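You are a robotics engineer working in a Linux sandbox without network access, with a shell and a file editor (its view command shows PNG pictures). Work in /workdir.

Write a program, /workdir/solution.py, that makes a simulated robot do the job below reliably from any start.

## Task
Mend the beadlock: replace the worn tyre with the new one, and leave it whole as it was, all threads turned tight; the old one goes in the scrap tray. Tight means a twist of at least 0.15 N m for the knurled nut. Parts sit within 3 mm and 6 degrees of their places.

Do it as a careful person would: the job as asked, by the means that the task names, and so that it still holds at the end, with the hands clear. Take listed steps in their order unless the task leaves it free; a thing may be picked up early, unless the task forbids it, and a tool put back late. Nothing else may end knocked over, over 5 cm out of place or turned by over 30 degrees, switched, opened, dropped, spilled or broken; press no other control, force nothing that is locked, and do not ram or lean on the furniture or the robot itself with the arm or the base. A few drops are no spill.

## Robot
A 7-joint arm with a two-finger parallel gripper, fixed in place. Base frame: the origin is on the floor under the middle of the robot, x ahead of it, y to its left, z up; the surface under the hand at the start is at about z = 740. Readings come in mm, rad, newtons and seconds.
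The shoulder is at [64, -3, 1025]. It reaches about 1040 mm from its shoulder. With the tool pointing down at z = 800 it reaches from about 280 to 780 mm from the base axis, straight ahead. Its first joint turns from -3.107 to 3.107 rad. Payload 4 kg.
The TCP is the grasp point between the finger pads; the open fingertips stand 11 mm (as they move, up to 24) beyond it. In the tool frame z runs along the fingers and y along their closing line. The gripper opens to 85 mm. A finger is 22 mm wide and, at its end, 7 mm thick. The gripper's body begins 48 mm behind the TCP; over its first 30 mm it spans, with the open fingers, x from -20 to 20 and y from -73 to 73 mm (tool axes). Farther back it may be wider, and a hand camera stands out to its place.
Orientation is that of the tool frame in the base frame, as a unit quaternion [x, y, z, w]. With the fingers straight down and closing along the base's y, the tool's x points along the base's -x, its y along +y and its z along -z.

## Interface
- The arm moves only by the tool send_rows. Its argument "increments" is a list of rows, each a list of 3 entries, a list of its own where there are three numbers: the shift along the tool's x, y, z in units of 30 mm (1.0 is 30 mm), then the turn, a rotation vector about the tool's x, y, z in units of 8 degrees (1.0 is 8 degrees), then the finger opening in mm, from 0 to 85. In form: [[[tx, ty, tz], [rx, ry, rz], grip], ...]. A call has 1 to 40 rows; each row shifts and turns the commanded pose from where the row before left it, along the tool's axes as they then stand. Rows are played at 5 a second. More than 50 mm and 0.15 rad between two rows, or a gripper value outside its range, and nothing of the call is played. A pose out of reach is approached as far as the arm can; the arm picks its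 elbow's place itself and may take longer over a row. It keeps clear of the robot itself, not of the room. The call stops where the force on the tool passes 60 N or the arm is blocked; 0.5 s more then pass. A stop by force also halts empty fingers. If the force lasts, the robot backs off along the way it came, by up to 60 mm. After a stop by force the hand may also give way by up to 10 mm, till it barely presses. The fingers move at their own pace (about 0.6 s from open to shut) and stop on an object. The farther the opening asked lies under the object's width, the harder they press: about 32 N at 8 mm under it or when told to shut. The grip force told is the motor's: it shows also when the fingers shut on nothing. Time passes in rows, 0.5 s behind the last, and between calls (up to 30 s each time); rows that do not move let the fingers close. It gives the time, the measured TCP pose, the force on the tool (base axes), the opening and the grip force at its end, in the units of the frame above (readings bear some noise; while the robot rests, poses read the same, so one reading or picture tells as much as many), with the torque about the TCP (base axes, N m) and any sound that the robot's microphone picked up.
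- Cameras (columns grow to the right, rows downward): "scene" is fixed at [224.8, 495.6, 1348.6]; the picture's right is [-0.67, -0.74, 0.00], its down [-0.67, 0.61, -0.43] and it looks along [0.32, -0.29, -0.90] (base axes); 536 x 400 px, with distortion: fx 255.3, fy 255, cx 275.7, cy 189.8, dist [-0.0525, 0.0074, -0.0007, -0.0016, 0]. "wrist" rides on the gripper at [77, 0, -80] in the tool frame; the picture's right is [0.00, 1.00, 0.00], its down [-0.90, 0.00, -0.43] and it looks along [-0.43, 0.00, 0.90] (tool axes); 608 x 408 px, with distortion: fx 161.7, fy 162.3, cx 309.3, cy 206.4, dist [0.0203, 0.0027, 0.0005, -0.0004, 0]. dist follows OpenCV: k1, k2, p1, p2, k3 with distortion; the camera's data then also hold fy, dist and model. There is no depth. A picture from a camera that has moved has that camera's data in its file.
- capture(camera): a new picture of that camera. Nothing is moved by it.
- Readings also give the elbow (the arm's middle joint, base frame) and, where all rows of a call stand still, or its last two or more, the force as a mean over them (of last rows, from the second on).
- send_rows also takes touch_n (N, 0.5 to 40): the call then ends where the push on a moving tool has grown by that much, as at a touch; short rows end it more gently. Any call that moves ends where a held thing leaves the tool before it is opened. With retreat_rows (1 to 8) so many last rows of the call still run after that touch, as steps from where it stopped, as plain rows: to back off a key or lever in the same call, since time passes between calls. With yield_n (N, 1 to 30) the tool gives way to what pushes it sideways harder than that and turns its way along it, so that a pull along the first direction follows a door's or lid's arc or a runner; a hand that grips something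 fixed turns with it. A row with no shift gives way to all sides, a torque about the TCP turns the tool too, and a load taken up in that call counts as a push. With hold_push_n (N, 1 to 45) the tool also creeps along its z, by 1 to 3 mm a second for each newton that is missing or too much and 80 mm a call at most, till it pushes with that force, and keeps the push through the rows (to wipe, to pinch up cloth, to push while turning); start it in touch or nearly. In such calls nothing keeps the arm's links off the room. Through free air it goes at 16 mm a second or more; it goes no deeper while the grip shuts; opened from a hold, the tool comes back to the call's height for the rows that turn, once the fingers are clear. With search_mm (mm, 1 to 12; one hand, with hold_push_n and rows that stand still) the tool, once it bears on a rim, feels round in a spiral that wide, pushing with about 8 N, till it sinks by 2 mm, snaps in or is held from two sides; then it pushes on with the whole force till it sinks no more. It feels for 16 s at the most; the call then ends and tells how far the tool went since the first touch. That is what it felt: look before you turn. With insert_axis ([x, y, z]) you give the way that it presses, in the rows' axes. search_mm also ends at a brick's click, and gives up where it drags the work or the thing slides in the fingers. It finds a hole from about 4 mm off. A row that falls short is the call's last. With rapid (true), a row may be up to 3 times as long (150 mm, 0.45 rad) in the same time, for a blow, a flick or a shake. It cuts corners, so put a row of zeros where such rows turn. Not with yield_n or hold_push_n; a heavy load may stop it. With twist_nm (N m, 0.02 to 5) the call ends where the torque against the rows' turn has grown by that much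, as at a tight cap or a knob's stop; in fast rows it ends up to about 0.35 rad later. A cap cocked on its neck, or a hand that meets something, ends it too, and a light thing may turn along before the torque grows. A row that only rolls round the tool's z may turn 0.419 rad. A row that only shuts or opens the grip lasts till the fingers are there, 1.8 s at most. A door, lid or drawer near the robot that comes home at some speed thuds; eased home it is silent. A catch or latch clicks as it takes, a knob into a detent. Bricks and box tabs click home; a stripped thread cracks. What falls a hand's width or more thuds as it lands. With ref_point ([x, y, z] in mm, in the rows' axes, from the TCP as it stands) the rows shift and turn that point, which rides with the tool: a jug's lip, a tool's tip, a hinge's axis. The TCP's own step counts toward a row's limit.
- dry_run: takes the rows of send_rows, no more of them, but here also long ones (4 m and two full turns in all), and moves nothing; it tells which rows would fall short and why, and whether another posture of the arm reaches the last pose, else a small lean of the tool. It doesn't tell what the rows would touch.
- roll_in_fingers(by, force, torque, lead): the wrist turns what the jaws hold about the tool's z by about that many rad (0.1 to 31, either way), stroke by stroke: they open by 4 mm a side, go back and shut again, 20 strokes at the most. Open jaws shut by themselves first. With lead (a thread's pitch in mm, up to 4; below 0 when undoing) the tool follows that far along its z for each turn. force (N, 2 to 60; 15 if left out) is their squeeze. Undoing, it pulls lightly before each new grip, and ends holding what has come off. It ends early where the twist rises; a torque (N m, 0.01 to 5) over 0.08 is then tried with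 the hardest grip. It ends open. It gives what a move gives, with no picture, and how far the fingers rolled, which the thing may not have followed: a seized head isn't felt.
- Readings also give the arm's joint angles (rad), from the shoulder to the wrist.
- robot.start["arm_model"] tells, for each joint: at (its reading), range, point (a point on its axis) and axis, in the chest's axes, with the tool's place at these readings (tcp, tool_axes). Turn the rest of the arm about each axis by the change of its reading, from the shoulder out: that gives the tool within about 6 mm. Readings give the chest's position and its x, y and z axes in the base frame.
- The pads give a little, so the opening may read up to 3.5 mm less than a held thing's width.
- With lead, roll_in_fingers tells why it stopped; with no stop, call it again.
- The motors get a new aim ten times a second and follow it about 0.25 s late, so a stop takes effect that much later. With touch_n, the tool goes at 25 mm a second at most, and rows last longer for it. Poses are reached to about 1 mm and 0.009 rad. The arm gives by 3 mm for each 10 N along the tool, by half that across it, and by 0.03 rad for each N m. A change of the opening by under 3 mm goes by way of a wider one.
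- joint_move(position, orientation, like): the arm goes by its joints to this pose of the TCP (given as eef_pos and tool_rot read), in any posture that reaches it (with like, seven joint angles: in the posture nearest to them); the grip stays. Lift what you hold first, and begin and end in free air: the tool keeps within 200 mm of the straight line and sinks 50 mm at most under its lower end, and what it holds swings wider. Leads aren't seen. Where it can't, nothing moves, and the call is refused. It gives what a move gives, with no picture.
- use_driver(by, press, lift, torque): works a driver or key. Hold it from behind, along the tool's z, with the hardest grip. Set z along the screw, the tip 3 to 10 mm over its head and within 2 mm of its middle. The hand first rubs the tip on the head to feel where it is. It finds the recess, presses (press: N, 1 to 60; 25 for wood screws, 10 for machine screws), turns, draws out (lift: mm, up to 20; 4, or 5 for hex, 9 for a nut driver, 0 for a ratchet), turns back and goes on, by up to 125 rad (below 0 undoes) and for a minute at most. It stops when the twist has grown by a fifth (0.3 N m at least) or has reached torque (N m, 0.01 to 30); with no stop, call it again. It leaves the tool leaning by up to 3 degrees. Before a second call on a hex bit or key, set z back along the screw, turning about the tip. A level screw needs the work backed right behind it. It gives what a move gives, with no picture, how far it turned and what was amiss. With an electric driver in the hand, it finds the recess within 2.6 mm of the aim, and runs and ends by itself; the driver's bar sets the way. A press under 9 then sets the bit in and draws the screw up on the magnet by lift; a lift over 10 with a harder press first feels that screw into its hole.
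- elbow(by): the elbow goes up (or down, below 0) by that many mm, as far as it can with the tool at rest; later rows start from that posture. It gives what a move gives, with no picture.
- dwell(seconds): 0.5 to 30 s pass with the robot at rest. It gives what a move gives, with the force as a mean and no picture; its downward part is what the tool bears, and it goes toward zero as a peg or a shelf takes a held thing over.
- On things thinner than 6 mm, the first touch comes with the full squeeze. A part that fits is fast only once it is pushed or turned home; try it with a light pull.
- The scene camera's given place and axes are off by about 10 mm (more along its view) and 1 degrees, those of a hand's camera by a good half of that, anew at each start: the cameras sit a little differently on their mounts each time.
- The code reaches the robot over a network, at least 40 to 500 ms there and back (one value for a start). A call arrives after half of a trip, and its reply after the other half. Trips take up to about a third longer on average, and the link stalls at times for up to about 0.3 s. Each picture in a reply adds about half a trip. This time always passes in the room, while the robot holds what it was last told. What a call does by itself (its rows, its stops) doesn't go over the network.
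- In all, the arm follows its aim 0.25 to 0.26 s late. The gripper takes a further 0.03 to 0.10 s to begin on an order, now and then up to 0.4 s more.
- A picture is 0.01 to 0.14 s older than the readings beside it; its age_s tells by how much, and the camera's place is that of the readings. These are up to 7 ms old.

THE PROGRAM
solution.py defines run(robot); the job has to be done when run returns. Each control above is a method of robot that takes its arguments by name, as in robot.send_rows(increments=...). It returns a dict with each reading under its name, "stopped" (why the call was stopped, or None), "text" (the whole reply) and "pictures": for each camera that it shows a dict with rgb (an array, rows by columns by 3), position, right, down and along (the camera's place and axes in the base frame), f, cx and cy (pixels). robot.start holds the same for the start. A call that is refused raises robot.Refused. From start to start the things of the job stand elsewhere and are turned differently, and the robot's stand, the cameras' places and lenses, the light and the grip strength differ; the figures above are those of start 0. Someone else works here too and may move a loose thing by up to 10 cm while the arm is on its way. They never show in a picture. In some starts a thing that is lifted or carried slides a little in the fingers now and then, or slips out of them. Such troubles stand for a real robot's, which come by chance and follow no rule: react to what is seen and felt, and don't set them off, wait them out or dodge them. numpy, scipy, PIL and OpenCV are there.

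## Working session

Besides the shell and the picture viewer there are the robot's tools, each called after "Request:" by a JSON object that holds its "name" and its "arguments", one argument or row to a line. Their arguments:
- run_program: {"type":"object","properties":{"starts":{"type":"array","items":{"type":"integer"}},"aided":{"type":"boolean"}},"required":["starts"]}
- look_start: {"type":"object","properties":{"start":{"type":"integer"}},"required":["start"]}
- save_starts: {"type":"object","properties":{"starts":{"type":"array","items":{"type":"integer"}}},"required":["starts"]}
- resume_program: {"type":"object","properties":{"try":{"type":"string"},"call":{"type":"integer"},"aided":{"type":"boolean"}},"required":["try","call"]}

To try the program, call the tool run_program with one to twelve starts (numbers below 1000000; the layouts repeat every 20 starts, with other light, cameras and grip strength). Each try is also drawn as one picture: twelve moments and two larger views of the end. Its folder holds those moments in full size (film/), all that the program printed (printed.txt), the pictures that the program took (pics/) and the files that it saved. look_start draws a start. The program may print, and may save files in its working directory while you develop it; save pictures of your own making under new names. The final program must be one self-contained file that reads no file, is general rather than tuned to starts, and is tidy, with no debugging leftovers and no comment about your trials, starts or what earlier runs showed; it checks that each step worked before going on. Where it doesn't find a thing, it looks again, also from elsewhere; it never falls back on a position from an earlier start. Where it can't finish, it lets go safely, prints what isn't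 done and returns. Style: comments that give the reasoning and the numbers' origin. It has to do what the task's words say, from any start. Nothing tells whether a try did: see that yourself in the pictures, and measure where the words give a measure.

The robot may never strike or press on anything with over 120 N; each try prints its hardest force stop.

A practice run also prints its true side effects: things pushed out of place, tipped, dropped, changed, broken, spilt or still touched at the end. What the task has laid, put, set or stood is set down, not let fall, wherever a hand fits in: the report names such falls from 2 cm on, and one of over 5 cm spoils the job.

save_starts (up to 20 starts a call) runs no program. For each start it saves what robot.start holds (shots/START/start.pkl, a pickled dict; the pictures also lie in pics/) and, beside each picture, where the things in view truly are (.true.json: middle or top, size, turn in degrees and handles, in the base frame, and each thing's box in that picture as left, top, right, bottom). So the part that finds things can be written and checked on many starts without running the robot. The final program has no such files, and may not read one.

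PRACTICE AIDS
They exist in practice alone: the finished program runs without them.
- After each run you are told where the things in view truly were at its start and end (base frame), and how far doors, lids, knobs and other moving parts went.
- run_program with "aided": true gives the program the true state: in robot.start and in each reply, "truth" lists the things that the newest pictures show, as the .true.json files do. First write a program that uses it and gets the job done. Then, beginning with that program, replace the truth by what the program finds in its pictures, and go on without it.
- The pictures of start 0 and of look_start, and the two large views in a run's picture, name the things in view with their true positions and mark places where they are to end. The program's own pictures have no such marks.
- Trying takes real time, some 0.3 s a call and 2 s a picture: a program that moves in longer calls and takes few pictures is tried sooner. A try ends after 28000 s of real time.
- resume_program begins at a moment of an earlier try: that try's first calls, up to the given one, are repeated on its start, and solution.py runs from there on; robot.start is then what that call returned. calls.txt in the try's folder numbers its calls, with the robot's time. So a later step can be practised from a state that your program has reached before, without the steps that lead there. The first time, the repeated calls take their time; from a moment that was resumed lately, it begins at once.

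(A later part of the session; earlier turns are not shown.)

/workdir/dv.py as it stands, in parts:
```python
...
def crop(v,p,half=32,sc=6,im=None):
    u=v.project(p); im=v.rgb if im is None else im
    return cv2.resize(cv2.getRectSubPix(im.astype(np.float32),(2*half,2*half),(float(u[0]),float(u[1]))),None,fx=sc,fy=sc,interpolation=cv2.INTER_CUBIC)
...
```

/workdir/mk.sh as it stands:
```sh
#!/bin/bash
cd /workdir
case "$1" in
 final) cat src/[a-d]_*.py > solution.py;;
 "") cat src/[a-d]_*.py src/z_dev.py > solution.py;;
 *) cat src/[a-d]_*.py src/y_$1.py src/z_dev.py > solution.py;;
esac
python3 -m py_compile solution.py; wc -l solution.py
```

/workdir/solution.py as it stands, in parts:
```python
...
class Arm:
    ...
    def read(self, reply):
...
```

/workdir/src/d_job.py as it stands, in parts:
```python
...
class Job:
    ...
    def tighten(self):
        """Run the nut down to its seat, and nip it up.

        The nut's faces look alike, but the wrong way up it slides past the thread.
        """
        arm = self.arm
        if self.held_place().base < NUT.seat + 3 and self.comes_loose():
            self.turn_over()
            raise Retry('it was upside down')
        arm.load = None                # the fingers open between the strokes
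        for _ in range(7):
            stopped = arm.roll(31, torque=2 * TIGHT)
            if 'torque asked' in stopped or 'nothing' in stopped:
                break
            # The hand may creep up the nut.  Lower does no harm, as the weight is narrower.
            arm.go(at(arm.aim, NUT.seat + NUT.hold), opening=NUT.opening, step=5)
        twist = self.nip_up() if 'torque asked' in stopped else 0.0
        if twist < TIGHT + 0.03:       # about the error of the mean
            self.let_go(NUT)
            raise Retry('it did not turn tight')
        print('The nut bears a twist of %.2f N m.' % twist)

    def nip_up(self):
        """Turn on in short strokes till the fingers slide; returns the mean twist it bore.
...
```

Request:
{"name": "run_program", "arguments": {
  "starts": [103,107,113,121],
  "aided": true
}}

```text
start 103: the program ran to its end; ended at 962 s after 301 calls; force stops 0; side effects: none; picture: runs/070_start103/film.png
truly, at the start (base frame, mm): inner rim middle [417.0, -330.0, 772.0], turned -90.0 degrees; new tyre middle [472.0, -186.0, 762.0], turned -95.0 degrees; outer rim middle [417.0, -330.0, 806.0], turned -90.0 degrees; knurled nut middle [417.0, -330.0, 830.0], turned -90.0 degrees; hub cap middle [417.0, -330.0, 842.0], turned -90.0 degrees; worn tyre middle [417.0, -330.0, 785.0], turned -90.0 degrees; scrap tray top [359.0, -487.0, 744.0], turned -96.0 degrees; scrap tray middle [359.0, -487.0, 753.0], turned -96.0 degrees
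truly, at the end (base frame, mm): inner rim middle [417.0, -330.0, 772.0], turned -90.0 degrees; new tyre middle [416.0, -330.0, 785.0], turned -114.0 degrees; outer rim middle [417.0, -330.0, 806.0], turned -95.0 degrees; knurled nut middle [417.0, -330.0, 829.0], turned -44.0 degrees; hub cap middle [417.0, -330.0, 842.0], turned -90.0 degrees; worn tyre middle [357.0, -489.0, 766.0], turned -103.0 degrees; scrap tray top [359.0, -487.0, 744.0], turned -96.0 degrees; scrap tray middle [359.0, -487.0, 753.0], turned -96.0 degrees; leaflet middle [745.0, -389.0, 873.0], turned -100.0 degrees; green jerry can middle [467.0, -694.0, 764.0], turned -97.0 degrees; thumb nut middle [397.0, -707.0, 748.0], turned -90.0 degrees; sand ladder middle [333.0, -720.0, 752.0], turned -90.0 degrees
The nut bears a twist of 0.27 N m.
The new tyre is on, the wheel is whole and tight, the worn tyre is in the tray.

start 107: the program ran to its end; ended at 792 s after 239 calls; force stops 0; side effects: none; picture: runs/070_start107/film.png
truly, at the start (base frame, mm): new tyre middle [119.0, 613.0, 762.0], turned 69.0 degrees; outer rim middle [330.0, 567.0, 806.0], turned 0.0 degrees; brass hub weight middle [330.0, 567.0, 820.0], turned 0.0 degrees; knurled nut middle [330.0, 567.0, 830.0], turned 0.0 degrees; hub cap middle [330.0, 567.0, 842.0], turned 0.0 degrees; worn tyre middle [330.0, 567.0, 785.0], turned 0.0 degrees; scrap tray top [527.0, 577.0, 744.0], turned 13.0 degrees
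truly, at the end (base frame, mm): inner rim middle [330.0, 567.0, 772.0], turned 0.0 degrees; new tyre middle [329.0, 566.0, 785.0], turned 51.0 degrees; outer rim middle [330.0, 566.0, 806.0], turned 0.0 degrees; knurled nut middle [330.0, 567.0, 829.0], turned 26.0 degrees; hub cap middle [330.0, 567.0, 842.0], turned -1.0 degrees; worn tyre middle [528.0, 577.0, 766.0], turned -18.0 degrees; scrap tray top [527.0, 577.0, 744.0], turned 13.0 degrees; scrap tray middle [527.0, 577.0, 753.0], turned 13.0 degrees; leaflet middle [336.0, 837.0, 873.0], turned -4.0 degrees; thumb nut middle [707.0, 547.0, 748.0], turned 0.0 degrees; sand ladder middle [720.0, 483.0, 752.0], turned 0.0 degrees
The nut bears a twist of 0.39 N m.
The new tyre is on, the wheel is whole and tight, the worn tyre is in the tray.

start 113: the program ran to its end; ended at 953 s after 303 calls; force stops 0; side effects: none; picture: runs/070_start113/film.png
truly, at the start (base frame, mm): inner rim middle [330.0, 467.0, 772.0], turned 0.0 degrees; new tyre middle [179.0, 423.0, 762.0], turned -78.0 degrees; outer rim middle [330.0, 467.0, 806.0], turned 0.0 degrees; knurled nut middle [330.0, 467.0, 830.0], turned 0.0 degrees; hub cap middle [330.0, 467.0, 842.0], turned 0.0 degrees; worn tyre middle [330.0, 467.0, 785.0], turned 0.0 degrees; scrap tray top [518.0, 454.0, 744.0], turned -39.0 degrees; red fuse middle [-179.0, 559.0, 756.0], turned 0.0 degrees; narrow terminal plug middle [-183.0, 615.0, 758.0], turned 0.0 degrees; relay middle [-187.0, 669.0, 761.0], turned 0.0 degrees; fuse holder middle [-217.0, 617.0, 747.0], turned 0.0 degrees; wide terminal plug middle [-243.0, 615.0, 758.0], turned 0.0 degrees
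truly, at the end (base frame, mm): inner rim middle [330.0, 467.0, 772.0], turned 4.0 degrees; new tyre middle [330.0, 466.0, 785.0], turned -93.0 degrees; outer rim middle [330.0, 466.0, 806.0], turned 0.0 degrees; knurled nut middle [330.0, 467.0, 829.0], turned 32.0 degrees; hub cap middle [330.0, 467.0, 842.0], turned -1.0 degrees; worn tyre middle [518.0, 452.0, 766.0], turned -64.0 degrees; scrap tray top [518.0, 454.0, 744.0], turned -39.0 degrees; scrap tray middle [518.0, 454.0, 753.0], turned -39.0 degrees; leaflet middle [436.0, 814.0, 873.0], turned 0.0 degrees; green jerry can middle [694.0, 517.0, 764.0], turned -7.0 degrees; thumb nut middle [707.0, 447.0, 748.0], turned 0.0 degrees; sand ladder middle [720.0, 383.0, 752.0], turned 0.0 degrees
The nut bears a twist of 0.26 N m.
The new tyre is on, the wheel is whole and tight, the worn tyre is in the tray.

start 121: the program ran to its end; ended at 963 s after 329 calls; force stops 0; side effects: none; picture: runs/070_start121/film.png
truly, at the start (base frame, mm): inner rim middle [417.0, -430.0, 772.0], turned -90.0 degrees; new tyre middle [455.0, -267.0, 762.0], turned 5.0 degrees; outer rim middle [417.0, -430.0, 806.0], turned -90.0 degrees; knurled nut middle [417.0, -430.0, 830.0], turned -90.0 degrees; hub cap middle [417.0, -430.0, 842.0], turned -90.0 degrees; worn tyre middle [417.0, -430.0, 785.0], turned -90.0 degrees; scrap tray top [474.0, -613.0, 744.0], turned -55.0 degrees
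truly, at the end (base frame, mm): inner rim middle [417.0, -430.0, 772.0], turned -91.0 degrees; new tyre middle [417.0, -430.0, 785.0], turned -12.0 degrees; outer rim middle [417.0, -430.0, 806.0], turned -91.0 degrees; knurled nut middle [417.0, -430.0, 829.0], turned -49.0 degrees; hub cap middle [417.0, -430.0, 842.0], turned -88.0 degrees; worn tyre middle [475.0, -616.0, 766.0], turned -57.0 degrees; scrap tray top [474.0, -613.0, 744.0], turned -55.0 degrees; scrap tray middle [474.0, -613.0, 753.0], turned -55.0 degrees; leaflet middle [705.0, -442.0, 873.0], turned -92.0 degrees; green jerry can middle [467.0, -794.0, 764.0], turned -97.0 degrees; thumb nut middle [397.0, -807.0, 748.0], turned -90.0 degrees; sand ladder middle [333.0, -820.0, 752.0], turned -90.0 degrees
outer rim: the jaws closed to 0 mm; trying again
The nut bears a twist of 0.24 N m.
The new tyre is on, the wheel is whole and tight, the worn tyre is in the tray.
```

```bash
cd /workdir && ./mk.sh final; for s in 103 121; do awk '/put_on knurled/{f=1} f' runs/070_start$s/log.txt | grep -E "roll|elbo|g46|nut\[|set_down" | sed 's/PIC.*\(nut\[[^]]*\] y[-0-9]*\).*/\1/' | cut -c1-140 | tail -38; done
```

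```text
1541 solution.py
185 t525 send 9r g46 touch_n=7 -> 295.4 -330.6 765.9 y-2.53 F 0.0 0.4 1.0 w45.9 j3 0.4 j7 -1.1 
     set_down (417.1,-330.1;830.5) -2.32 851.00 = -0.30 
192 t600 roll {'by': 31, 'force': 30, 'lead': np.int64(1), 'torque': 0.3} -> 417.1 -330.2 854.6 y1.87 F -0.1 -0.1 0.0 w44.2 j3 1.1 j7 -3.0 f
193 t602 send 2r g46  -> 417.5 -330.3 849.3 y1.87 F 0.5 -0.2 0.1 w46.4 j3 1.1 j7 -3.0 
194 t674 roll {'by': 31, 'force': 30, 'lead': np.int64(1), 'torque': 0.3} -> 417.2 -329.0 847.9 y1.86 F 0.1 0.1 0.0 w44.4 j3 1.1 j7 -3.0 fin
195 t676 send 1r g46  -> 417.0 -329.0 849.2 y1.86 F -0.4 0.0 -0.6 w46.2 j3 1.1 j7 -3.0 
196 t729 roll {'by': 31, 'force': 30, 'lead': np.int64(1), 'torque': 0.3} -> 417.3 -329.8 848.2 y3.01 F 0.0 0.1 -0.2 w44.4 j3 0.8 j7 -2.0 fi
197 t737 send 36r g46  -> 416.0 -329.9 848.0 y1.65 F -0.6 -0.6 0.4 w46.3 j3 -0.5 j7 2.1 
205 t753 send 3r g46  -> 417.3 -330.3 848.4 y3.14 F -0.3 0.3 0.0 w46.1 j3 0.8 j7 -1.9 
206 t755 elbo {'by': 300} -> 416.9 -330.4 848.4 y3.14 F 0.4 0.0 -0.2 w46.1 j3 0.4 j7 -2.1 out of reach, approached as far as the arm can: ro
207 t762 send 35r g46  -> 416.1 -329.1 848.6 y1.65 F -0.8 -0.4 -0.5 w46.1 j3 -0.9 j7 1.8 
215 t775 send 3r g46  -> 417.7 -329.8 848.4 y3.13 F 0.1 -0.0 0.5 w46.1 j3 1.5 j7 -1.5 
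216 t778 elbo {'by': 300} -> 416.6 -330.2 849.1 y3.13 F 0.0 0.4 -0.2 w46.1 j3 0.1 j7 -2.3 out of reach, approached as far as the arm can: ro
217 t786 send 35r g46  -> 417.0 -329.7 847.6 y1.66 F -0.2 0.5 1.0 w46.1 j3 -1.1 j7 1.7 
225 t798 send 3r g46  -> 418.1 -329.9 847.5 y3.14 F 0.3 -0.1 0.8 w45.7 j3 1.6 j7 -1.5 
226 t802 elbo {'by': 300} -> 417.9 -330.3 848.2 y3.14 F -0.4 0.2 -0.8 w45.7 j3 0.3 j7 -2.2 out of reach, approached as far as the arm can: r
227 t810 send 35r g46  -> 417.4 -330.0 848.2 y1.65 F -0.8 0.3 0.5 w45.7 j3 -1.0 j7 1.7 
235 t822 send 3r g46  -> 418.2 -329.7 848.5 y3.14 F 0.2 -0.1 -0.1 w46.8 j3 1.6 j7 -1.5 
236 t825 elbo {'by': 300} -> 417.9 -329.9 848.4 y3.14 F -0.3 -0.5 0.8 w46.2 j3 0.4 j7 -2.2 out of reach, approached as far as the arm can: r
237 t833 send 35r g46  -> 417.8 -329.4 848.7 y1.66 F -0.8 0.8 -0.2 w46.2 j3 -0.9 j7 1.8 
245 t847 send 3r g46  -> 417.6 -328.7 848.4 y3.14 F -0.1 -0.5 -0.0 w46.4 j3 1.6 j7 -1.4 
246 t850 elbo {'by': 300} -> 417.4 -329.1 848.1 y3.14 F 0.7 0.8 -0.1 w46.4 j3 0.3 j7 -2.2 out of reach, approached as far as the arm can: ro
247 t858 send 35r g46  -> 417.7 -328.7 848.3 y1.66 F -0.7 -0.2 0.4 w46.4 j3 -0.9 j7 1.8 
255 t871 send 3r g46  -> 417.0 -329.4 848.1 y3.14 F 0.1 -0.6 0.2 w46.2 j3 1.6 j7 -1.4 
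256 t874 elbo {'by': 300} -> 416.8 -329.7 847.9 y3.14 F -0.7 0.5 0.4 w46.2 j3 0.3 j7 -2.2 out of reach, approached as far as the arm can: ro
257 t882 send 35r g46  -> 416.8 -329.4 848.1 y1.66 F 0.8 0.0 0.2 w46.2 j3 -1.0 j7 1.7 
265 t895 send 3r g46  -> 416.0 -329.6 848.1 y3.14 F 0.0 -0.0 0.3 w46.6 j3 1.6 j7 -1.4 
266 t898 elbo {'by': 300} -> 416.3 -329.7 847.7 y3.14 F -0.4 0.5 0.4 w46.6 j3 0.4 j7 -2.1 out of reach, approached as far as the arm can: ro
267 t906 send 35r g46  -> 417.0 -328.8 848.2 y1.66 F -1.2 0.0 0.0 w46.6 j3 -0.8 j7 1.8 
275 t918 send 3r g46  -> 416.7 -330.0 848.4 y3.14 F 0.0 0.2 -0.2 w46.4 j3 1.7 j7 -1.4 
276 t921 elbo {'by': 300} -> 416.8 -330.1 848.6 y3.14 F 0.1 0.7 -1.1 w46.4 j3 0.4 j7 -2.2 out of reach, approached as far as the arm can: ro
277 t923 send 3r g46  -> 416.7 -330.0 848.3 y3.14 F -0.4 -0.2 0.2 w46.4 j3 0.4 j7 -2.2 
278 t924 send 3r g46  -> 417.5 -330.7 894.0 y3.14 F 0.5 0.0 0.0 w46.4 j3 0.4 j7 -2.2 
279 t925 send 1r g46  -> 417.3 -329.3 904.5 y3.14 F 0.8 -0.3 -0.3 w46.4 j3 0.4 j7 -2.2 
282 nut[417,-330,829] y-44
284 nut[417,-330,829] y-44
     set_down (417.1,-330.1;836.0) -2.31 851.00 = 1.10 
300 nut[417,-330,829] y-44
218 t615 roll {'by': 31, 'force': 30, 'lead': np.int64(1), 'torque': 0.3} -> 416.9 -429.6 853.1 y1.92 F -0.2 -0.1 0.1 w44.1 j3 1.0 j7 -2.9 f
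219 t616 send 1r g46  -> 417.2 -430.0 848.8 y1.92 F 0.4 -0.3 -0.8 w46.5 j3 1.0 j7 -2.9 
220 t675 roll {'by': 31, 'force': 30, 'lead': np.int64(1), 'torque': 0.3} -> 417.5 -429.8 848.7 y2.09 F -0.2 0.1 -0.1 w43.3 j3 1.0 j7 -2.8 f
221 t676 send 1r g46  -> 417.4 -429.8 848.7 y2.09 F -0.8 0.0 0.1 w46.4 j3 1.0 j7 -2.8 
222 t736 roll {'by': 31, 'force': 30, 'lead': np.int64(1), 'torque': 0.3} -> 417.1 -429.6 846.4 y2.09 F -0.2 0.2 -0.0 w44.3 j3 1.0 j7 -2.8 f
223 t737 send 1r g46  -> 417.6 -429.6 849.5 y2.09 F -0.4 1.2 0.2 w46.2 j3 1.0 j7 -2.8 
224 t759 roll {'by': 31, 'force': 30, 'lead': np.int64(1), 'torque': 0.3} -> 417.5 -430.0 849.7 y-1.30 F 0.0 0.1 0.1 w44.4 j3 0.3 j7 -0.3 fi
225 t764 send 21r g46  -> 417.4 -430.1 849.7 y1.52 F 1.0 0.7 0.7 w46.2 j3 -0.4 j7 2.1 
233 t777 send 3r g46  -> 417.5 -430.4 849.4 y3.00 F -0.3 0.2 0.0 w46.1 j3 0.8 j7 -2.0 
234 t779 elbo {'by': 300} -> 417.3 -430.0 849.6 y3.00 F -0.2 0.1 0.1 w46.1 j3 0.4 j7 -2.2 out of reach, approached as far as the arm can: ro
235 t786 send 35r g46  -> 417.9 -429.8 849.6 y1.53 F 0.0 -0.5 -0.3 w46.1 j3 -0.8 j7 1.9 
243 t798 send 3r g46  -> 417.0 -429.5 849.2 y3.01 F -0.2 0.2 0.3 w46.1 j3 1.5 j7 -1.6 
244 t801 elbo {'by': 300} -> 417.4 -429.4 849.7 y3.01 F 0.3 -0.3 0.7 w46.1 j3 0.2 j7 -2.3 out of reach, approached as far as the arm can: ro
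245 t809 send 35r g46  -> 416.9 -429.9 849.9 y1.52 F 0.1 0.2 0.1 w46.1 j3 -0.9 j7 1.8 
253 t819 send 3r g46  -> 417.0 -430.4 849.8 y3.01 F 0.2 0.3 -0.0 w45.7 j3 1.6 j7 -1.6 
254 t822 elbo {'by': 300} -> 417.3 -430.3 849.5 y3.01 F -0.3 -0.5 -0.8 w45.7 j3 0.3 j7 -2.3 out of reach, approached as far as the arm can: 
255 t830 send 35r g46  -> 416.5 -430.4 849.2 y1.52 F -0.2 -0.1 0.1 w45.7 j3 -0.9 j7 1.9 
263 t840 send 3r g46  -> 417.3 -430.2 850.1 y3.01 F 0.0 0.2 0.0 w45.8 j3 1.6 j7 -1.6 
264 t843 elbo {'by': 300} -> 417.3 -430.1 849.8 y3.01 F -1.3 1.0 0.2 w45.8 j3 0.4 j7 -2.2 out of reach, approached as far as the arm can: ro
265 t851 send 35r g46  -> 417.4 -430.2 849.9 y1.53 F 0.3 0.4 0.8 w45.8 j3 -0.8 j7 1.9 
273 t862 send 3r g46  -> 417.3 -429.6 850.0 y3.01 F -0.2 0.2 0.2 w46.4 j3 1.5 j7 -1.6 
274 t865 elbo {'by': 300} -> 416.9 -430.2 849.8 y3.01 F 0.4 -0.4 -0.2 w46.4 j3 0.4 j7 -2.2 out of reach, approached as far as the arm can: r
275 t872 send 35r g46  -> 417.0 -430.7 849.8 y1.53 F 0.2 1.0 -0.3 w46.4 j3 -0.8 j7 1.9 
283 t883 send 3r g46  -> 417.4 -430.1 849.1 y3.01 F -0.1 0.4 0.6 w46.6 j3 1.6 j7 -1.6 
284 t886 elbo {'by': 300} -> 417.3 -430.3 849.5 y3.00 F -0.9 0.7 1.0 w46.6 j3 0.2 j7 -2.3 out of reach, approached as far as the arm can: ro
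285 t894 send 35r g46  -> 417.4 -430.0 849.5 y1.53 F -0.1 -0.2 -0.4 w46.6 j3 -1.0 j7 1.8 
293 t904 send 3r g46  -> 417.3 -430.1 849.8 y3.01 F 0.2 0.1 0.2 w46.5 j3 1.5 j7 -1.6 
294 t908 elbo {'by': 300} -> 417.3 -430.2 849.5 y3.01 F 0.1 1.1 0.3 w46.5 j3 0.1 j7 -2.4 out of reach, approached as far as the arm can: row
295 t915 send 35r g46  -> 417.8 -429.9 849.4 y1.53 F 0.0 -0.2 0.0 w46.5 j3 -1.1 j7 1.8 
303 t927 send 3r g46  -> 417.5 -430.1 849.5 y3.01 F -0.2 0.1 0.5 w46.4 j3 1.5 j7 -1.6 
304 t930 elbo {'by': 300} -> 416.9 -429.9 849.5 y3.01 F -0.5 0.7 -0.2 w46.4 j3 0.3 j7 -2.2 out of reach, approached as far as the arm can: r
305 t931 send 3r g46  -> 416.8 -429.7 849.1 y3.01 F -0.2 0.0 -0.1 w46.4 j3 0.3 j7 -2.2 
306 t933 send 4r g46  -> 417.8 -428.2 894.5 y3.01 F -0.3 0.3 0.4 w46.4 j3 0.3 j7 -2.2 
307 t933 send 1r g46  -> 417.7 -428.0 905.8 y3.01 F -0.6 0.1 0.0 w46.4 j3 0.3 j7 -2.2 
310 nut[417,-430,829] y-49
312 nut[417,-430,829] y-49
     set_down (417.1,-430.1;836.0) -2.45 851.00 = 1.30 
328 nut[417,-430,829] y-49
```

```bash
cd /workdir && python3 - <<'EOF'
def sub(p, a, b):
    s=open(p).read(); assert s.count(a)==1, (p, a, s.count(a)); open(p,'w').write(s.replace(a,b))
D='src/d_job.py'
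sub(D,"twist = self.nip_up() if 'torque asked' in stopped else 0.0","twist = 0.0 if 'nothing' in stopped else self.nip_up()")
EOF
./mk.sh final; cp solution.py old/final_v3.py; awk 'length>100' solution.py; grep -n "truth\|open(\|pickle" solution.py
```

```text
1541 solution.py
826:    def in_the_open(self, place):
1238:            if self.bench.on_wheel(place) or self.bench.in_the_open(place):
```

Request:
{"name": "run_program", "arguments": {
  "starts": [124,125,126,127,128,129,130,131,132,133,134,135]
}}

```text
start 124: the program ran to its end; ended at 841 s after 281 calls; force stops 0; side effects: none; picture: runs/071_start124/film.png
truly, at the start (base frame, mm): inner rim middle [330.0, 467.0, 772.0], turned 0.0 degrees; new tyre middle [180.0, 515.0, 762.0], turned 168.0 degrees; outer rim middle [330.0, 467.0, 806.0], turned 0.0 degrees; knurled nut middle [330.0, 467.0, 830.0], turned 0.0 degrees; hub cap middle [330.0, 467.0, 842.0], turned 0.0 degrees; worn tyre middle [330.0, 467.0, 785.0], turned 0.0 degrees; scrap tray top [486.0, 518.0, 744.0], turned 9.0 degrees; scrap tray middle [486.0, 518.0, 753.0], turned 9.0 degrees
truly, at the end (base frame, mm): inner rim middle [330.0, 467.0, 772.0], turned 0.0 degrees; new tyre middle [330.0, 466.0, 785.0], turned 150.0 degrees; outer rim middle [330.0, 467.0, 806.0], turned 4.0 degrees; knurled nut middle [330.0, 467.0, 829.0], turned 21.0 degrees; hub cap middle [330.0, 467.0, 842.0], turned 0.0 degrees; worn tyre middle [488.0, 517.0, 766.0], turned -14.0 degrees; scrap tray top [486.0, 517.0, 744.0], turned 9.0 degrees; scrap tray middle [486.0, 517.0, 753.0], turned 9.0 degrees; leaflet middle [385.0, 761.0, 873.0], turned 7.0 degrees; green jerry can middle [694.0, 517.0, 764.0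], turned -7.0 degrees
The nut bears a twist of 0.42 N m.
The new tyre is on, the wheel is whole and tight, the worn tyre is in the tray.

start 125: the program ran to its end; ended at 841 s after 261 calls; force stops 0; side effects: none; picture: runs/071_start125/film.png
truly, at the start (base frame, mm): new tyre middle [278.0, 477.0, 762.0], turned 26.0 degrees; outer rim middle [430.0, 517.0, 806.0], turned 0.0 degrees; brass hub weight middle [430.0, 517.0, 820.0], turned 0.0 degrees; knurled nut middle [430.0, 517.0, 830.0], turned 0.0 degrees; hub cap middle [430.0, 517.0, 842.0], turned 0.0 degrees; worn tyre middle [430.0, 517.0, 785.0], turned 0.0 degrees; scrap tray top [594.0, 423.0, 744.0], turned 5.0 degrees; scrap tray middle [594.0, 423.0, 753.0], turned 5.0 degrees
truly, at the end (base frame, mm): inner rim middle [430.0, 517.0, 772.0], turned 3.0 degrees; new tyre middle [430.0, 517.0, 785.0], turned 15.0 degrees; outer rim middle [430.0, 517.0, 806.0], turned 0.0 degrees; knurled nut middle [430.0, 517.0, 829.0], turned 47.0 degrees; hub cap middle [430.0, 517.0, 842.0], turned -1.0 degrees; worn tyre middle [595.0, 423.0, 766.0], turned -10.0 degrees; scrap tray top [594.0, 423.0, 744.0], turned 5.0 degrees; scrap tray middle [594.0, 423.0, 753.0], turned 5.0 degrees; leaflet middle [475.0, 791.0, 873.0], turned -3.0 degrees; sand ladder middle [820.0, 433.0, 752.0], turned 0.0 degrees
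The nut bears a twist of 0.40 N m.
The new tyre is on, the wheel is whole and tight, the worn tyre is in the tray.

start 126: the program ran to its end; ended at 916 s after 299 calls; force stops 0; side effects: none; picture: runs/071_start126/film.png
truly, at the start (base frame, mm): inner rim middle [330.0, 467.0, 772.0], turned 0.0 degrees; new tyre middle [201.0, 462.0, 762.0], turned 179.0 degrees; outer rim middle [330.0, 467.0, 806.0], turned 0.0 degrees; knurled nut middle [330.0, 467.0, 830.0], turned 0.0 degrees; hub cap middle [330.0, 467.0, 842.0], turned 0.0 degrees; worn tyre middle [330.0, 467.0, 785.0], turned 0.0 degrees; scrap tray top [526.0, 480.0, 744.0], turned 14.0 degrees
truly, at the end (base frame, mm): inner rim middle [330.0, 467.0, 772.0], turned 0.0 degrees; new tyre middle [330.0, 467.0, 785.0], turned 167.0 degrees; outer rim middle [330.0, 467.0, 806.0], turned 1.0 degrees; knurled nut middle [330.0, 467.0, 829.0], turned 54.0 degrees; hub cap middle [330.0, 467.0, 842.0], turned -1.0 degrees; worn tyre middle [529.0, 480.0, 766.0], turned -11.0 degrees; scrap tray top [525.0, 480.0, 744.0], turned 14.0 degrees; leaflet middle [391.0, 701.0, 873.0], turned -6.0 degrees; scrap tray middle [525.0, 480.0, 753.0], turned 14.0 degrees; green jerry can middle [694.0, 517.0, 764.0], turned -7.0 degrees
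The nut bears a twist of 0.23 N m.
The new tyre is on, the wheel is whole and tight, the worn tyre is in the tray.

start 127: the program ran to its end; ended at 951 s after 337 calls; force stops 0; side effects: none; picture: runs/071_start127/film.png
truly, at the start (base frame, mm): inner rim middle [330.0, 567.0, 772.0], turned 0.0 degrees; new tyre middle [119.0, 613.0, 762.0], turned 69.0 degrees; outer rim middle [330.0, 567.0, 806.0], turned 0.0 degrees; knurled nut middle [330.0, 567.0, 830.0], turned 0.0 degrees; hub cap middle [330.0, 567.0, 842.0], turned 0.0 degrees; worn tyre middle [330.0, 567.0, 785.0], turned 0.0 degrees; scrap tray top [527.0, 577.0, 744.0], turned 13.0 degrees
truly, at the end (base frame, mm): inner rim middle [330.0, 567.0, 772.0], turned -2.0 degrees; new tyre middle [330.0, 567.0, 785.0], turned 52.0 degrees; outer rim middle [331.0, 567.0, 806.0], turned 1.0 degrees; knurled nut middle [330.0, 567.0, 829.0], turned 145.0 degrees; hub cap middle [330.0, 567.0, 842.0], turned -2.0 degrees; worn tyre middle [527.0, 577.0, 766.0], turned -18.0 degrees; scrap tray top [527.0, 577.0, 744.0], turned 13.0 degrees; scrap tray middle [527.0, 577.0, 753.0], turned 13.0 degrees; leaflet middle [336.0, 837.0, 873.0], turned -4.0 degrees; green jerry can middle [694.0, 617.0, 764.0], turned -7.0 degrees; thumb nut middle [707.0, 547.0, 748.0], turned 0.0 degrees; sand ladder middle [720.0, 483.0, 752.0], turned 0.0 degrees
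The nut bears a twist of 0.23 N m.
hub cap: it did not snap on; trying again
The new tyre is on, the wheel is whole and tight, the worn tyre is in the tray.

start 128: the program ran to its end; ended at 770 s after 234 calls; force stops 0; side effects: none; picture: runs/071_start128/film.png
truly, at the start (base frame, mm): inner rim middle [417.0, -380.0, 772.0], turned -90.0 degrees; new tyre middle [516.0, -255.0, 762.0], turned 3.0 degrees; outer rim middle [417.0, -380.0, 806.0], turned -90.0 degrees; knurled nut middle [417.0, -380.0, 830.0], turned -90.0 degrees; hub cap middle [417.0, -380.0, 842.0], turned -90.0 degrees; worn tyre middle [417.0, -380.0, 785.0], turned -90.0 degrees; scrap tray top [366.0, -559.0, 744.0], turned -113.0 degrees; scrap tray middle [366.0, -559.0, 753.0], turned -113.0 degrees; leaflet middle [738.0, -410.0, 873.0], turned -79.0 degrees
truly, at the end (base frame, mm): inner rim middle [417.0, -380.0, 772.0], turned -91.0 degrees; new tyre middle [417.0, -379.0, 785.0], turned -14.0 degrees; outer rim middle [417.0, -380.0, 806.0], turned -95.0 degrees; knurled nut middle [417.0, -380.0, 829.0], turned -27.0 degrees; hub cap middle [417.0, -380.0, 842.0], turned -75.0 degrees; worn tyre middle [367.0, -561.0, 766.0], turned -116.0 degrees; scrap tray top [366.0, -559.0, 744.0], turned -113.0 degrees; scrap tray middle [366.0, -559.0, 753.0], turned -113.0 degrees; leaflet middle [738.0, -410.0, 873.0], turned -79.0 degrees; green jerry can middle [467.0, -744.0, 764.0], turned -97.0 degrees; thumb nut middle [397.0, -757.0, 748.0], turned -90.0 degrees; sand ladder middle [333.0, -770.0, 752.0], turned -90.0 degrees
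The nut bears a twist of 0.49 N m.
The new tyre is on, the wheel is whole and tight, the worn tyre is in the tray.

start 129: the program ran to its end; ended at 1096 s after 413 calls; force stops 0; side effects: none; picture: runs/071_start129/film.png
truly, at the start (base frame, mm): new tyre middle [80.0, 573.0, 762.0], turned 134.0 degrees; outer rim middle [230.0, 517.0, 806.0], turned 0.0 degrees; knurled nut middle [230.0, 517.0, 830.0], turned 0.0 degrees; hub cap middle [230.0, 517.0, 842.0], turned 0.0 degrees; worn tyre middle [230.0, 517.0, 785.0], turned 0.0 degrees; scrap tray top [392.0, 576.0, 744.0], turned 15.0 degrees; sand ladder middle [620.0, 371.0, 752.0], turned 0.0 degrees; ladder rest middle [620.0, 402.0, 745.0], turned 0.0 degrees; sand ladder middle [620.0, 433.0, 752.0], turned 0.0 degrees; thumb nut middle [607.0, 497.0, 748.0], turned 0.0 degrees; thumb nut middle [665.0, 497.0, 748.0], turned 0.0 degrees
truly, at the end (base frame, mm): inner rim middle [230.0, 517.0, 772.0], turned -3.0 degrees; new tyre middle [230.0, 516.0, 785.0], turned 118.0 degrees; outer rim middle [231.0, 517.0, 806.0], turned 5.0 degrees; knurled nut middle [230.0, 517.0, 829.0], turned 46.0 degrees; hub cap middle [230.0, 517.0, 842.0], turned 5.0 degrees; worn tyre middle [394.0, 575.0, 766.0], turned -18.0 degrees; scrap tray top [392.0, 577.0, 744.0], turned 15.0 degrees; scrap tray middle [392.0, 577.0, 753.0], turned 15.0 degrees; leaflet middle [357.0, 844.0, 873.0], turned 17.0 degrees; green jerry can middle [594.0, 567.0, 764.0], turned -7.0 degrees; thumb nut middle [607.0, 497.0, 748.0], turned 0.0 degrees; sand ladder middle [620.0, 433.0, 752.0], turned 0.0 degrees
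brass weight: it slipped out of the fingers; trying again
brass weight: it lies badly; laying it flat
new tyre: the jaws closed to 0 mm; trying again
The nut bears a twist of 0.27 N m.
hub cap: it did not snap on; trying again
The new tyre is on, the wheel is whole and tight, the worn tyre is in the tray.

start 130: the program ran to its end; ended at 1016 s after 302 calls; force stops 0; side effects: none; picture: runs/071_start130/film.png
truly, at the start (base frame, mm): new tyre middle [180.0, 583.0, 762.0], turned 13.0 degrees; outer rim middle [330.0, 517.0, 806.0], turned 0.0 degrees; brass hub weight middle [330.0, 517.0, 820.0], turned 0.0 degrees; knurled nut middle [330.0, 517.0, 830.0], turned 0.0 degrees; hub cap middle [330.0, 517.0, 842.0], turned 0.0 degrees; worn tyre middle [330.0, 517.0, 785.0], turned 0.0 degrees; scrap tray top [480.0, 500.0, 744.0], turned -6.0 degrees; scrap tray middle [480.0, 500.0, 753.0], turned -6.0 degrees
truly, at the end (base frame, mm): inner rim middle [330.0, 517.0, 772.0], turned -2.0 degrees; new tyre middle [330.0, 516.0, 785.0], turned -2.0 degrees; outer rim middle [330.0, 517.0, 806.0], turned 0.0 degrees; knurled nut middle [330.0, 517.0, 829.0], turned 33.0 degrees; hub cap middle [330.0, 517.0, 842.0], turned 0.0 degrees; worn tyre middle [480.0, 499.0, 766.0], turned -26.0 degrees; scrap tray top [481.0, 501.0, 744.0], turned -6.0 degrees; scrap tray middle [481.0, 501.0, 753.0], turned -6.0 degrees; leaflet middle [404.0, 865.0, 873.0], turned -18.0 degrees; green jerry can middle [694.0, 567.0, 764.0], turned -7.0 degrees; thumb nut middle [707.0, 497.0, 748.0], turned 0.0 degrees; sand ladder middle [720.0, 433.0, 752.0], turned 0.0 degrees
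The nut bears a twist of 0.32 N m.
The new tyre is on, the wheel is whole and tight, the worn tyre is in the tray.

start 131: the program ran to its end; ended at 822 s after 229 calls; force stops 0; side effects: none; picture: runs/071_start131/film.png
truly, at the start (base frame, mm): inner rim middle [330.0, 517.0, 772.0], turned 0.0 degrees; new tyre middle [178.0, 573.0, 762.0], turned -173.0 degrees; outer rim middle [330.0, 517.0, 806.0], turned 0.0 degrees; brass hub weight middle [330.0, 517.0, 820.0], turned 0.0 degrees; knurled nut middle [330.0, 517.0, 830.0], turned 0.0 degrees; hub cap middle [330.0, 517.0, 842.0], turned 0.0 degrees; worn tyre middle [330.0, 517.0, 785.0], turned 0.0 degrees; scrap tray top [517.0, 454.0, 744.0], turned 13.0 degrees; scrap tray middle [517.0, 454.0, 753.0], turned 13.0 degrees
truly, at the end (base frame, mm): inner rim middle [330.0, 517.0, 772.0], turned -3.0 degrees; new tyre middle [329.0, 517.0, 785.0], turned 171.0 degrees; outer rim middle [330.0, 517.0, 806.0], turned 1.0 degrees; knurled nut middle [330.0, 517.0, 829.0], turned 139.0 degrees; hub cap middle [330.0, 517.0, 842.0], turned 0.0 degrees; worn tyre middle [518.0, 455.0, 766.0], turned -14.0 degrees; scrap tray top [517.0, 454.0, 744.0], turned 13.0 degrees; scrap tray middle [517.0, 454.0, 753.0], turned 13.0 degrees; leaflet middle [400.0, 860.0, 873.0], turned 8.0 degrees; green jerry can middle [694.0, 567.0, 764.0], turned -7.0 degrees; thumb nut middle [707.0, 497.0, 748.0], turned 0.0 degrees; sand ladder middle [720.0, 433.0, 752.0], turned 0.0 degrees
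The nut bears a twist of 0.53 N m.
The new tyre is on, the wheel is whole and tight, the worn tyre is in the tray.

start 132: the program ran to its end; ended at 888 s after 299 calls; force stops 0; side effects: none; picture: runs/071_start132/film.png
truly, at the start (base frame, mm): inner rim middle [330.0, 467.0, 772.0], turned 0.0 degrees; new tyre middle [179.0, 471.0, 762.0], turned 147.0 degrees; outer rim middle [330.0, 467.0, 806.0], turned 0.0 degrees; brass hub weight middle [330.0, 467.0, 820.0], turned 0.0 degrees; knurled nut middle [330.0, 467.0, 830.0], turned 0.0 degrees; hub cap middle [330.0, 467.0, 842.0], turned 0.0 degrees; worn tyre middle [330.0, 467.0, 785.0], turned 0.0 degrees; scrap tray top [529.0, 434.0, 744.0], turned 23.0 degrees
truly, at the end (base frame, mm): inner rim middle [330.0, 467.0, 772.0], turned 0.0 degrees; new tyre middle [330.0, 466.0, 785.0], turned 145.0 degrees; outer rim middle [330.0, 467.0, 806.0], turned 1.0 degrees; knurled nut middle [330.0, 467.0, 829.0], turned 30.0 degrees; hub cap middle [330.0, 467.0, 842.0], turned 0.0 degrees; worn tyre middle [531.0, 434.0, 766.0], turned 3.0 degrees; scrap tray top [528.0, 434.0, 744.0], turned 23.0 degrees; leaflet middle [430.0, 708.0, 873.0], turned -13.0 degrees; scrap tray middle [528.0, 434.0, 753.0], turned 23.0 degrees; green jerry can middle [694.0, 517.0, 764.0], turned -7.0 degrees; thumb nut middle [707.0, 447.0, 748.0], turned 0.0 degrees
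The nut bears a twist of 0.28 N m.
The new tyre is on, the wheel is whole and tight, the worn tyre is in the tray.

start 133: the program ran to its end; ended at 1093 s after 355 calls; force stops 0; side effects: none; picture: runs/071_start133/film.png
truly, at the start (base frame, mm): inner rim middle [330.0, 467.0, 772.0], turned 0.0 degrees; new tyre middle [179.0, 423.0, 762.0], turned -78.0 degrees; outer rim middle [330.0, 467.0, 806.0], turned 0.0 degrees; knurled nut middle [330.0, 467.0, 830.0], turned 0.0 degrees; hub cap middle [330.0, 467.0, 842.0], turned 0.0 degrees; worn tyre middle [330.0, 467.0, 785.0], turned 0.0 degrees; scrap tray top [518.0, 454.0, 744.0], turned -39.0 degrees
truly, at the end (base frame, mm): inner rim middle [330.0, 467.0, 772.0], turned -9.0 degrees; new tyre middle [330.0, 466.0, 785.0], turned -94.0 degrees; outer rim middle [330.0, 467.0, 806.0], turned 4.0 degrees; knurled nut middle [330.0, 467.0, 829.0], turned 47.0 degrees; hub cap middle [330.0, 467.0, 842.0], turned -1.0 degrees; worn tyre middle [517.0, 452.0, 766.0], turned -68.0 degrees; scrap tray top [518.0, 454.0, 744.0], turned -39.0 degrees; scrap tray middle [518.0, 454.0, 753.0], turned -39.0 degrees; leaflet middle [436.0, 814.0, 873.0], turned 0.0 degrees; green jerry can middle [694.0, 517.0, 764.0], turned -7.0 degrees; thumb nut middle [707.0, 447.0, 748.0], turned 0.0 degrees
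brass weight: it slipped out of the fingers; trying again
worn tyre: it slipped out of the fingers; trying again
The nut bears a twist of 0.24 N m.
The new tyre is on, the wheel is whole and tight, the worn tyre is in the tray.

start 134: the program ran to its end; ended at 983 s after 318 calls; force stops 0; side effects: none; picture: runs/071_start134/film.png
truly, at the start (base frame, mm): inner rim middle [417.0, -380.0, 772.0], turned -90.0 degrees; new tyre middle [385.0, -233.0, 762.0], turned -115.0 degrees; outer rim middle [417.0, -380.0, 806.0], turned -90.0 degrees; brass hub weight middle [417.0, -380.0, 820.0], turned -90.0 degrees; knurled nut middle [417.0, -380.0, 830.0], turned -90.0 degrees; hub cap middle [417.0, -380.0, 842.0], turned -90.0 degrees; worn tyre middle [417.0, -380.0, 785.0], turned -90.0 degrees; scrap tray top [457.0, -574.0, 744.0], turned -73.0 degrees; red fuse middle [509.0, 129.0, 756.0], turned -90.0 degrees; narrow terminal plug middle [565.0, 133.0, 758.0], turned -90.0 degrees; relay middle [619.0, 137.0, 761.0], turned -90.0 degrees; fuse holder middle [567.0, 167.0, 747.0], turned -90.0 degrees; wide terminal plug middle [565.0, 193.0, 758.0], turned -90.0 degrees; blue fuse middle [509.0, 205.0, 756.0], turned -90.0 degrees; radio module middle [619.0, 195.0, 754.0], turned -90.0 degrees
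truly, at the end (base frame, mm): inner rim middle [417.0, -380.0, 772.0], turned -91.0 degrees; new tyre middle [417.0, -380.0, 785.0], turned -129.0 degrees; outer rim middle [417.0, -380.0, 806.0], turned -91.0 degrees; knurled nut middle [417.0, -380.0, 829.0], turned -47.0 degrees; hub cap middle [417.0, -380.0, 842.0], turned -92.0 degrees; worn tyre middle [457.0, -575.0, 766.0], turned -77.0 degrees; scrap tray top [457.0, -574.0, 744.0], turned -73.0 degrees; scrap tray middle [457.0, -574.0, 753.0], turned -73.0 degrees; leaflet middle [695.0, -498.0, 873.0], turned -88.0 degrees; green jerry can middle [467.0, -744.0, 764.0], turned -97.0 degrees; thumb nut middle [397.0, -757.0, 748.0], turned -90.0 degrees; sand ladder middle [333.0, -770.0, 752.0], turned -90.0 degrees
knurled nut: it slipped out of the fingers; trying again
The nut bears a twist of 0.25 N m.
The new tyre is on, the wheel is whole and tight, the worn tyre is in the tray.

start 135: the program ran to its end; ended at 1014 s after 333 calls; force stops 0; side effects: none; picture: runs/071_start135/film.png
truly, at the start (base frame, mm): inner rim middle [230.0, 517.0, 772.0], turned 0.0 degrees; new tyre middle [159.0, 645.0, 762.0], turned -12.0 degrees; outer rim middle [230.0, 517.0, 806.0], turned 0.0 degrees; brass hub weight middle [230.0, 517.0, 820.0], turned 0.0 degrees; knurled nut middle [230.0, 517.0, 830.0], turned 0.0 degrees; hub cap middle [230.0, 517.0, 842.0], turned 0.0 degrees; worn tyre middle [230.0, 517.0, 785.0], turned 0.0 degrees; scrap tray top [379.0, 512.0, 744.0], turned -3.0 degrees; sand ladder middle [620.0, 371.0, 752.0], turned 0.0 degrees; scrap tray middle [379.0, 512.0, 753.0], turned -3.0 degrees
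truly, at the end (base frame, mm): inner rim middle [230.0, 517.0, 772.0], turned -14.0 degrees; new tyre middle [230.0, 516.0, 785.0], turned 20.0 degrees; outer rim middle [230.0, 517.0, 806.0], turned -5.0 degrees; knurled nut middle [230.0, 517.0, 829.0], turned 37.0 degrees; hub cap middle [230.0, 517.0, 842.0], turned 4.0 degrees; worn tyre middle [381.0, 510.0, 766.0], turned -36.0 degrees; scrap tray top [379.0, 512.0, 744.0], turned -3.0 degrees; scrap tray middle [379.0, 512.0, 753.0], turned -3.0 degrees; leaflet middle [271.0, 853.0, 873.0], turned -6.0 degrees; green jerry can middle [594.0, 567.0, 764.0], turned -7.0 degrees; thumb nut middle [607.0, 497.0, 748.0], turned 0.0 degrees; sand ladder middle [620.0, 433.0, 752.0], turned 0.0 degrees
new tyre: it slipped out of the fingers; trying again
The nut bears a twist of 0.34 N m.
The new tyre is on, the wheel is whole and tight, the worn tyre is in the tray.
```

```bash
cd /workdir && cmp solution.py old/final_v3.py && python3 -c "
from PIL import Image, ImageDraw
import glob
W=Image.new('RGB',(4*330,3*300))
for i,s in enumerate(range(124,136)):
    p=sorted(glob.glob('runs/071_start%d/pics/*_wrist.png'%s))[-1]
    m=Image.open(p).crop((194,90,414,290)).resize((330,300),Image.LANCZOS); ImageDraw.Draw(m).text((4,4),str(s),fill='yellow'); W.paste(m,((i%4)*330,(i//4)*300))
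W.save('/tmp/a.png')
"; for s in 127 129; do echo $s; tail -58 runs/071_start$s/calls.txt | awk '{printf "%s:%.1f:%s ", $1,$2,substr($4,1,4)}'; echo; done
```

```text
127
280:864.4:join 281:866.6:send 282:866.7:capt 283:868.6:send 284:868.7:capt 285:870.0:send 286:871.6:send 287:874.0:send 288:875.5:send 289:877.3:send 290:878.6:send 291:880.4:send 292:881.5:send 293:884.2:send 294:886.4:send 295:887.1:send 296:889.5:send 297:890.2:send 298:891.6:send 299:892.7:send 300:893.5:join 301:894.3:send 302:896.4:send 303:897.4:send 304:897.4:capt 305:900.8:send 306:900.9:capt 307:904.2:send 308:904.3:capt 309:907.7:send 310:907.8:capt 311:912.1:send 312:913.5:send 313:913.5:capt 314:916.9:send 315:917.0:capt 316:920.4:send 317:920.4:capt 318:923.8:send 319:923.9:capt 320:927.7:send 321:930.1:send 322:931.4:send 323:933.7:send 324:935.5:send 325:936.6:send 326:937.5:send 327:938.7:send 328:939.9:send 329:942.6:send 330:944.6:send 331:945.4:send 332:946.7:send 333:948.1:send 334:948.9:join 335:950.1:send 336:950.1:capt 337:951.1:send 
129
356:1007.6:join 357:1009.9:send 358:1009.9:capt 359:1012.1:send 360:1012.2:capt 361:1013.7:send 362:1015.2:send 363:1017.6:send 364:1019.2:send 365:1020.9:send 366:1022.3:send 367:1024.3:send 368:1025.5:send 369:1028.1:send 370:1030.1:send 371:1030.9:send 372:1033.2:send 373:1034.0:send 374:1035.4:send 375:1036.9:send 376:1037.7:join 377:1038.5:send 378:1040.6:send 379:1041.6:send 380:1041.7:capt 381:1045.1:send 382:1045.2:capt 383:1048.6:send 384:1048.6:capt 385:1052.0:send 386:1052.1:capt 387:1056.8:send 388:1058.2:send 389:1058.2:capt 390:1061.6:send 391:1061.7:capt 392:1065.1:send 393:1065.2:capt 394:1068.6:send 395:1068.6:capt 396:1072.5:send 397:1074.9:send 398:1076.2:send 399:1078.5:send 400:1080.1:send 401:1081.3:send 402:1082.1:send 403:1083.2:send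 404:1084.4:send 405:1087.1:send 406:1088.9:send 407:1089.7:send 408:1091.1:send 409:1092.3:send 410:1093.1:join 411:1094.3:send 412:1094.5:capt 413:1095.5:send 
```

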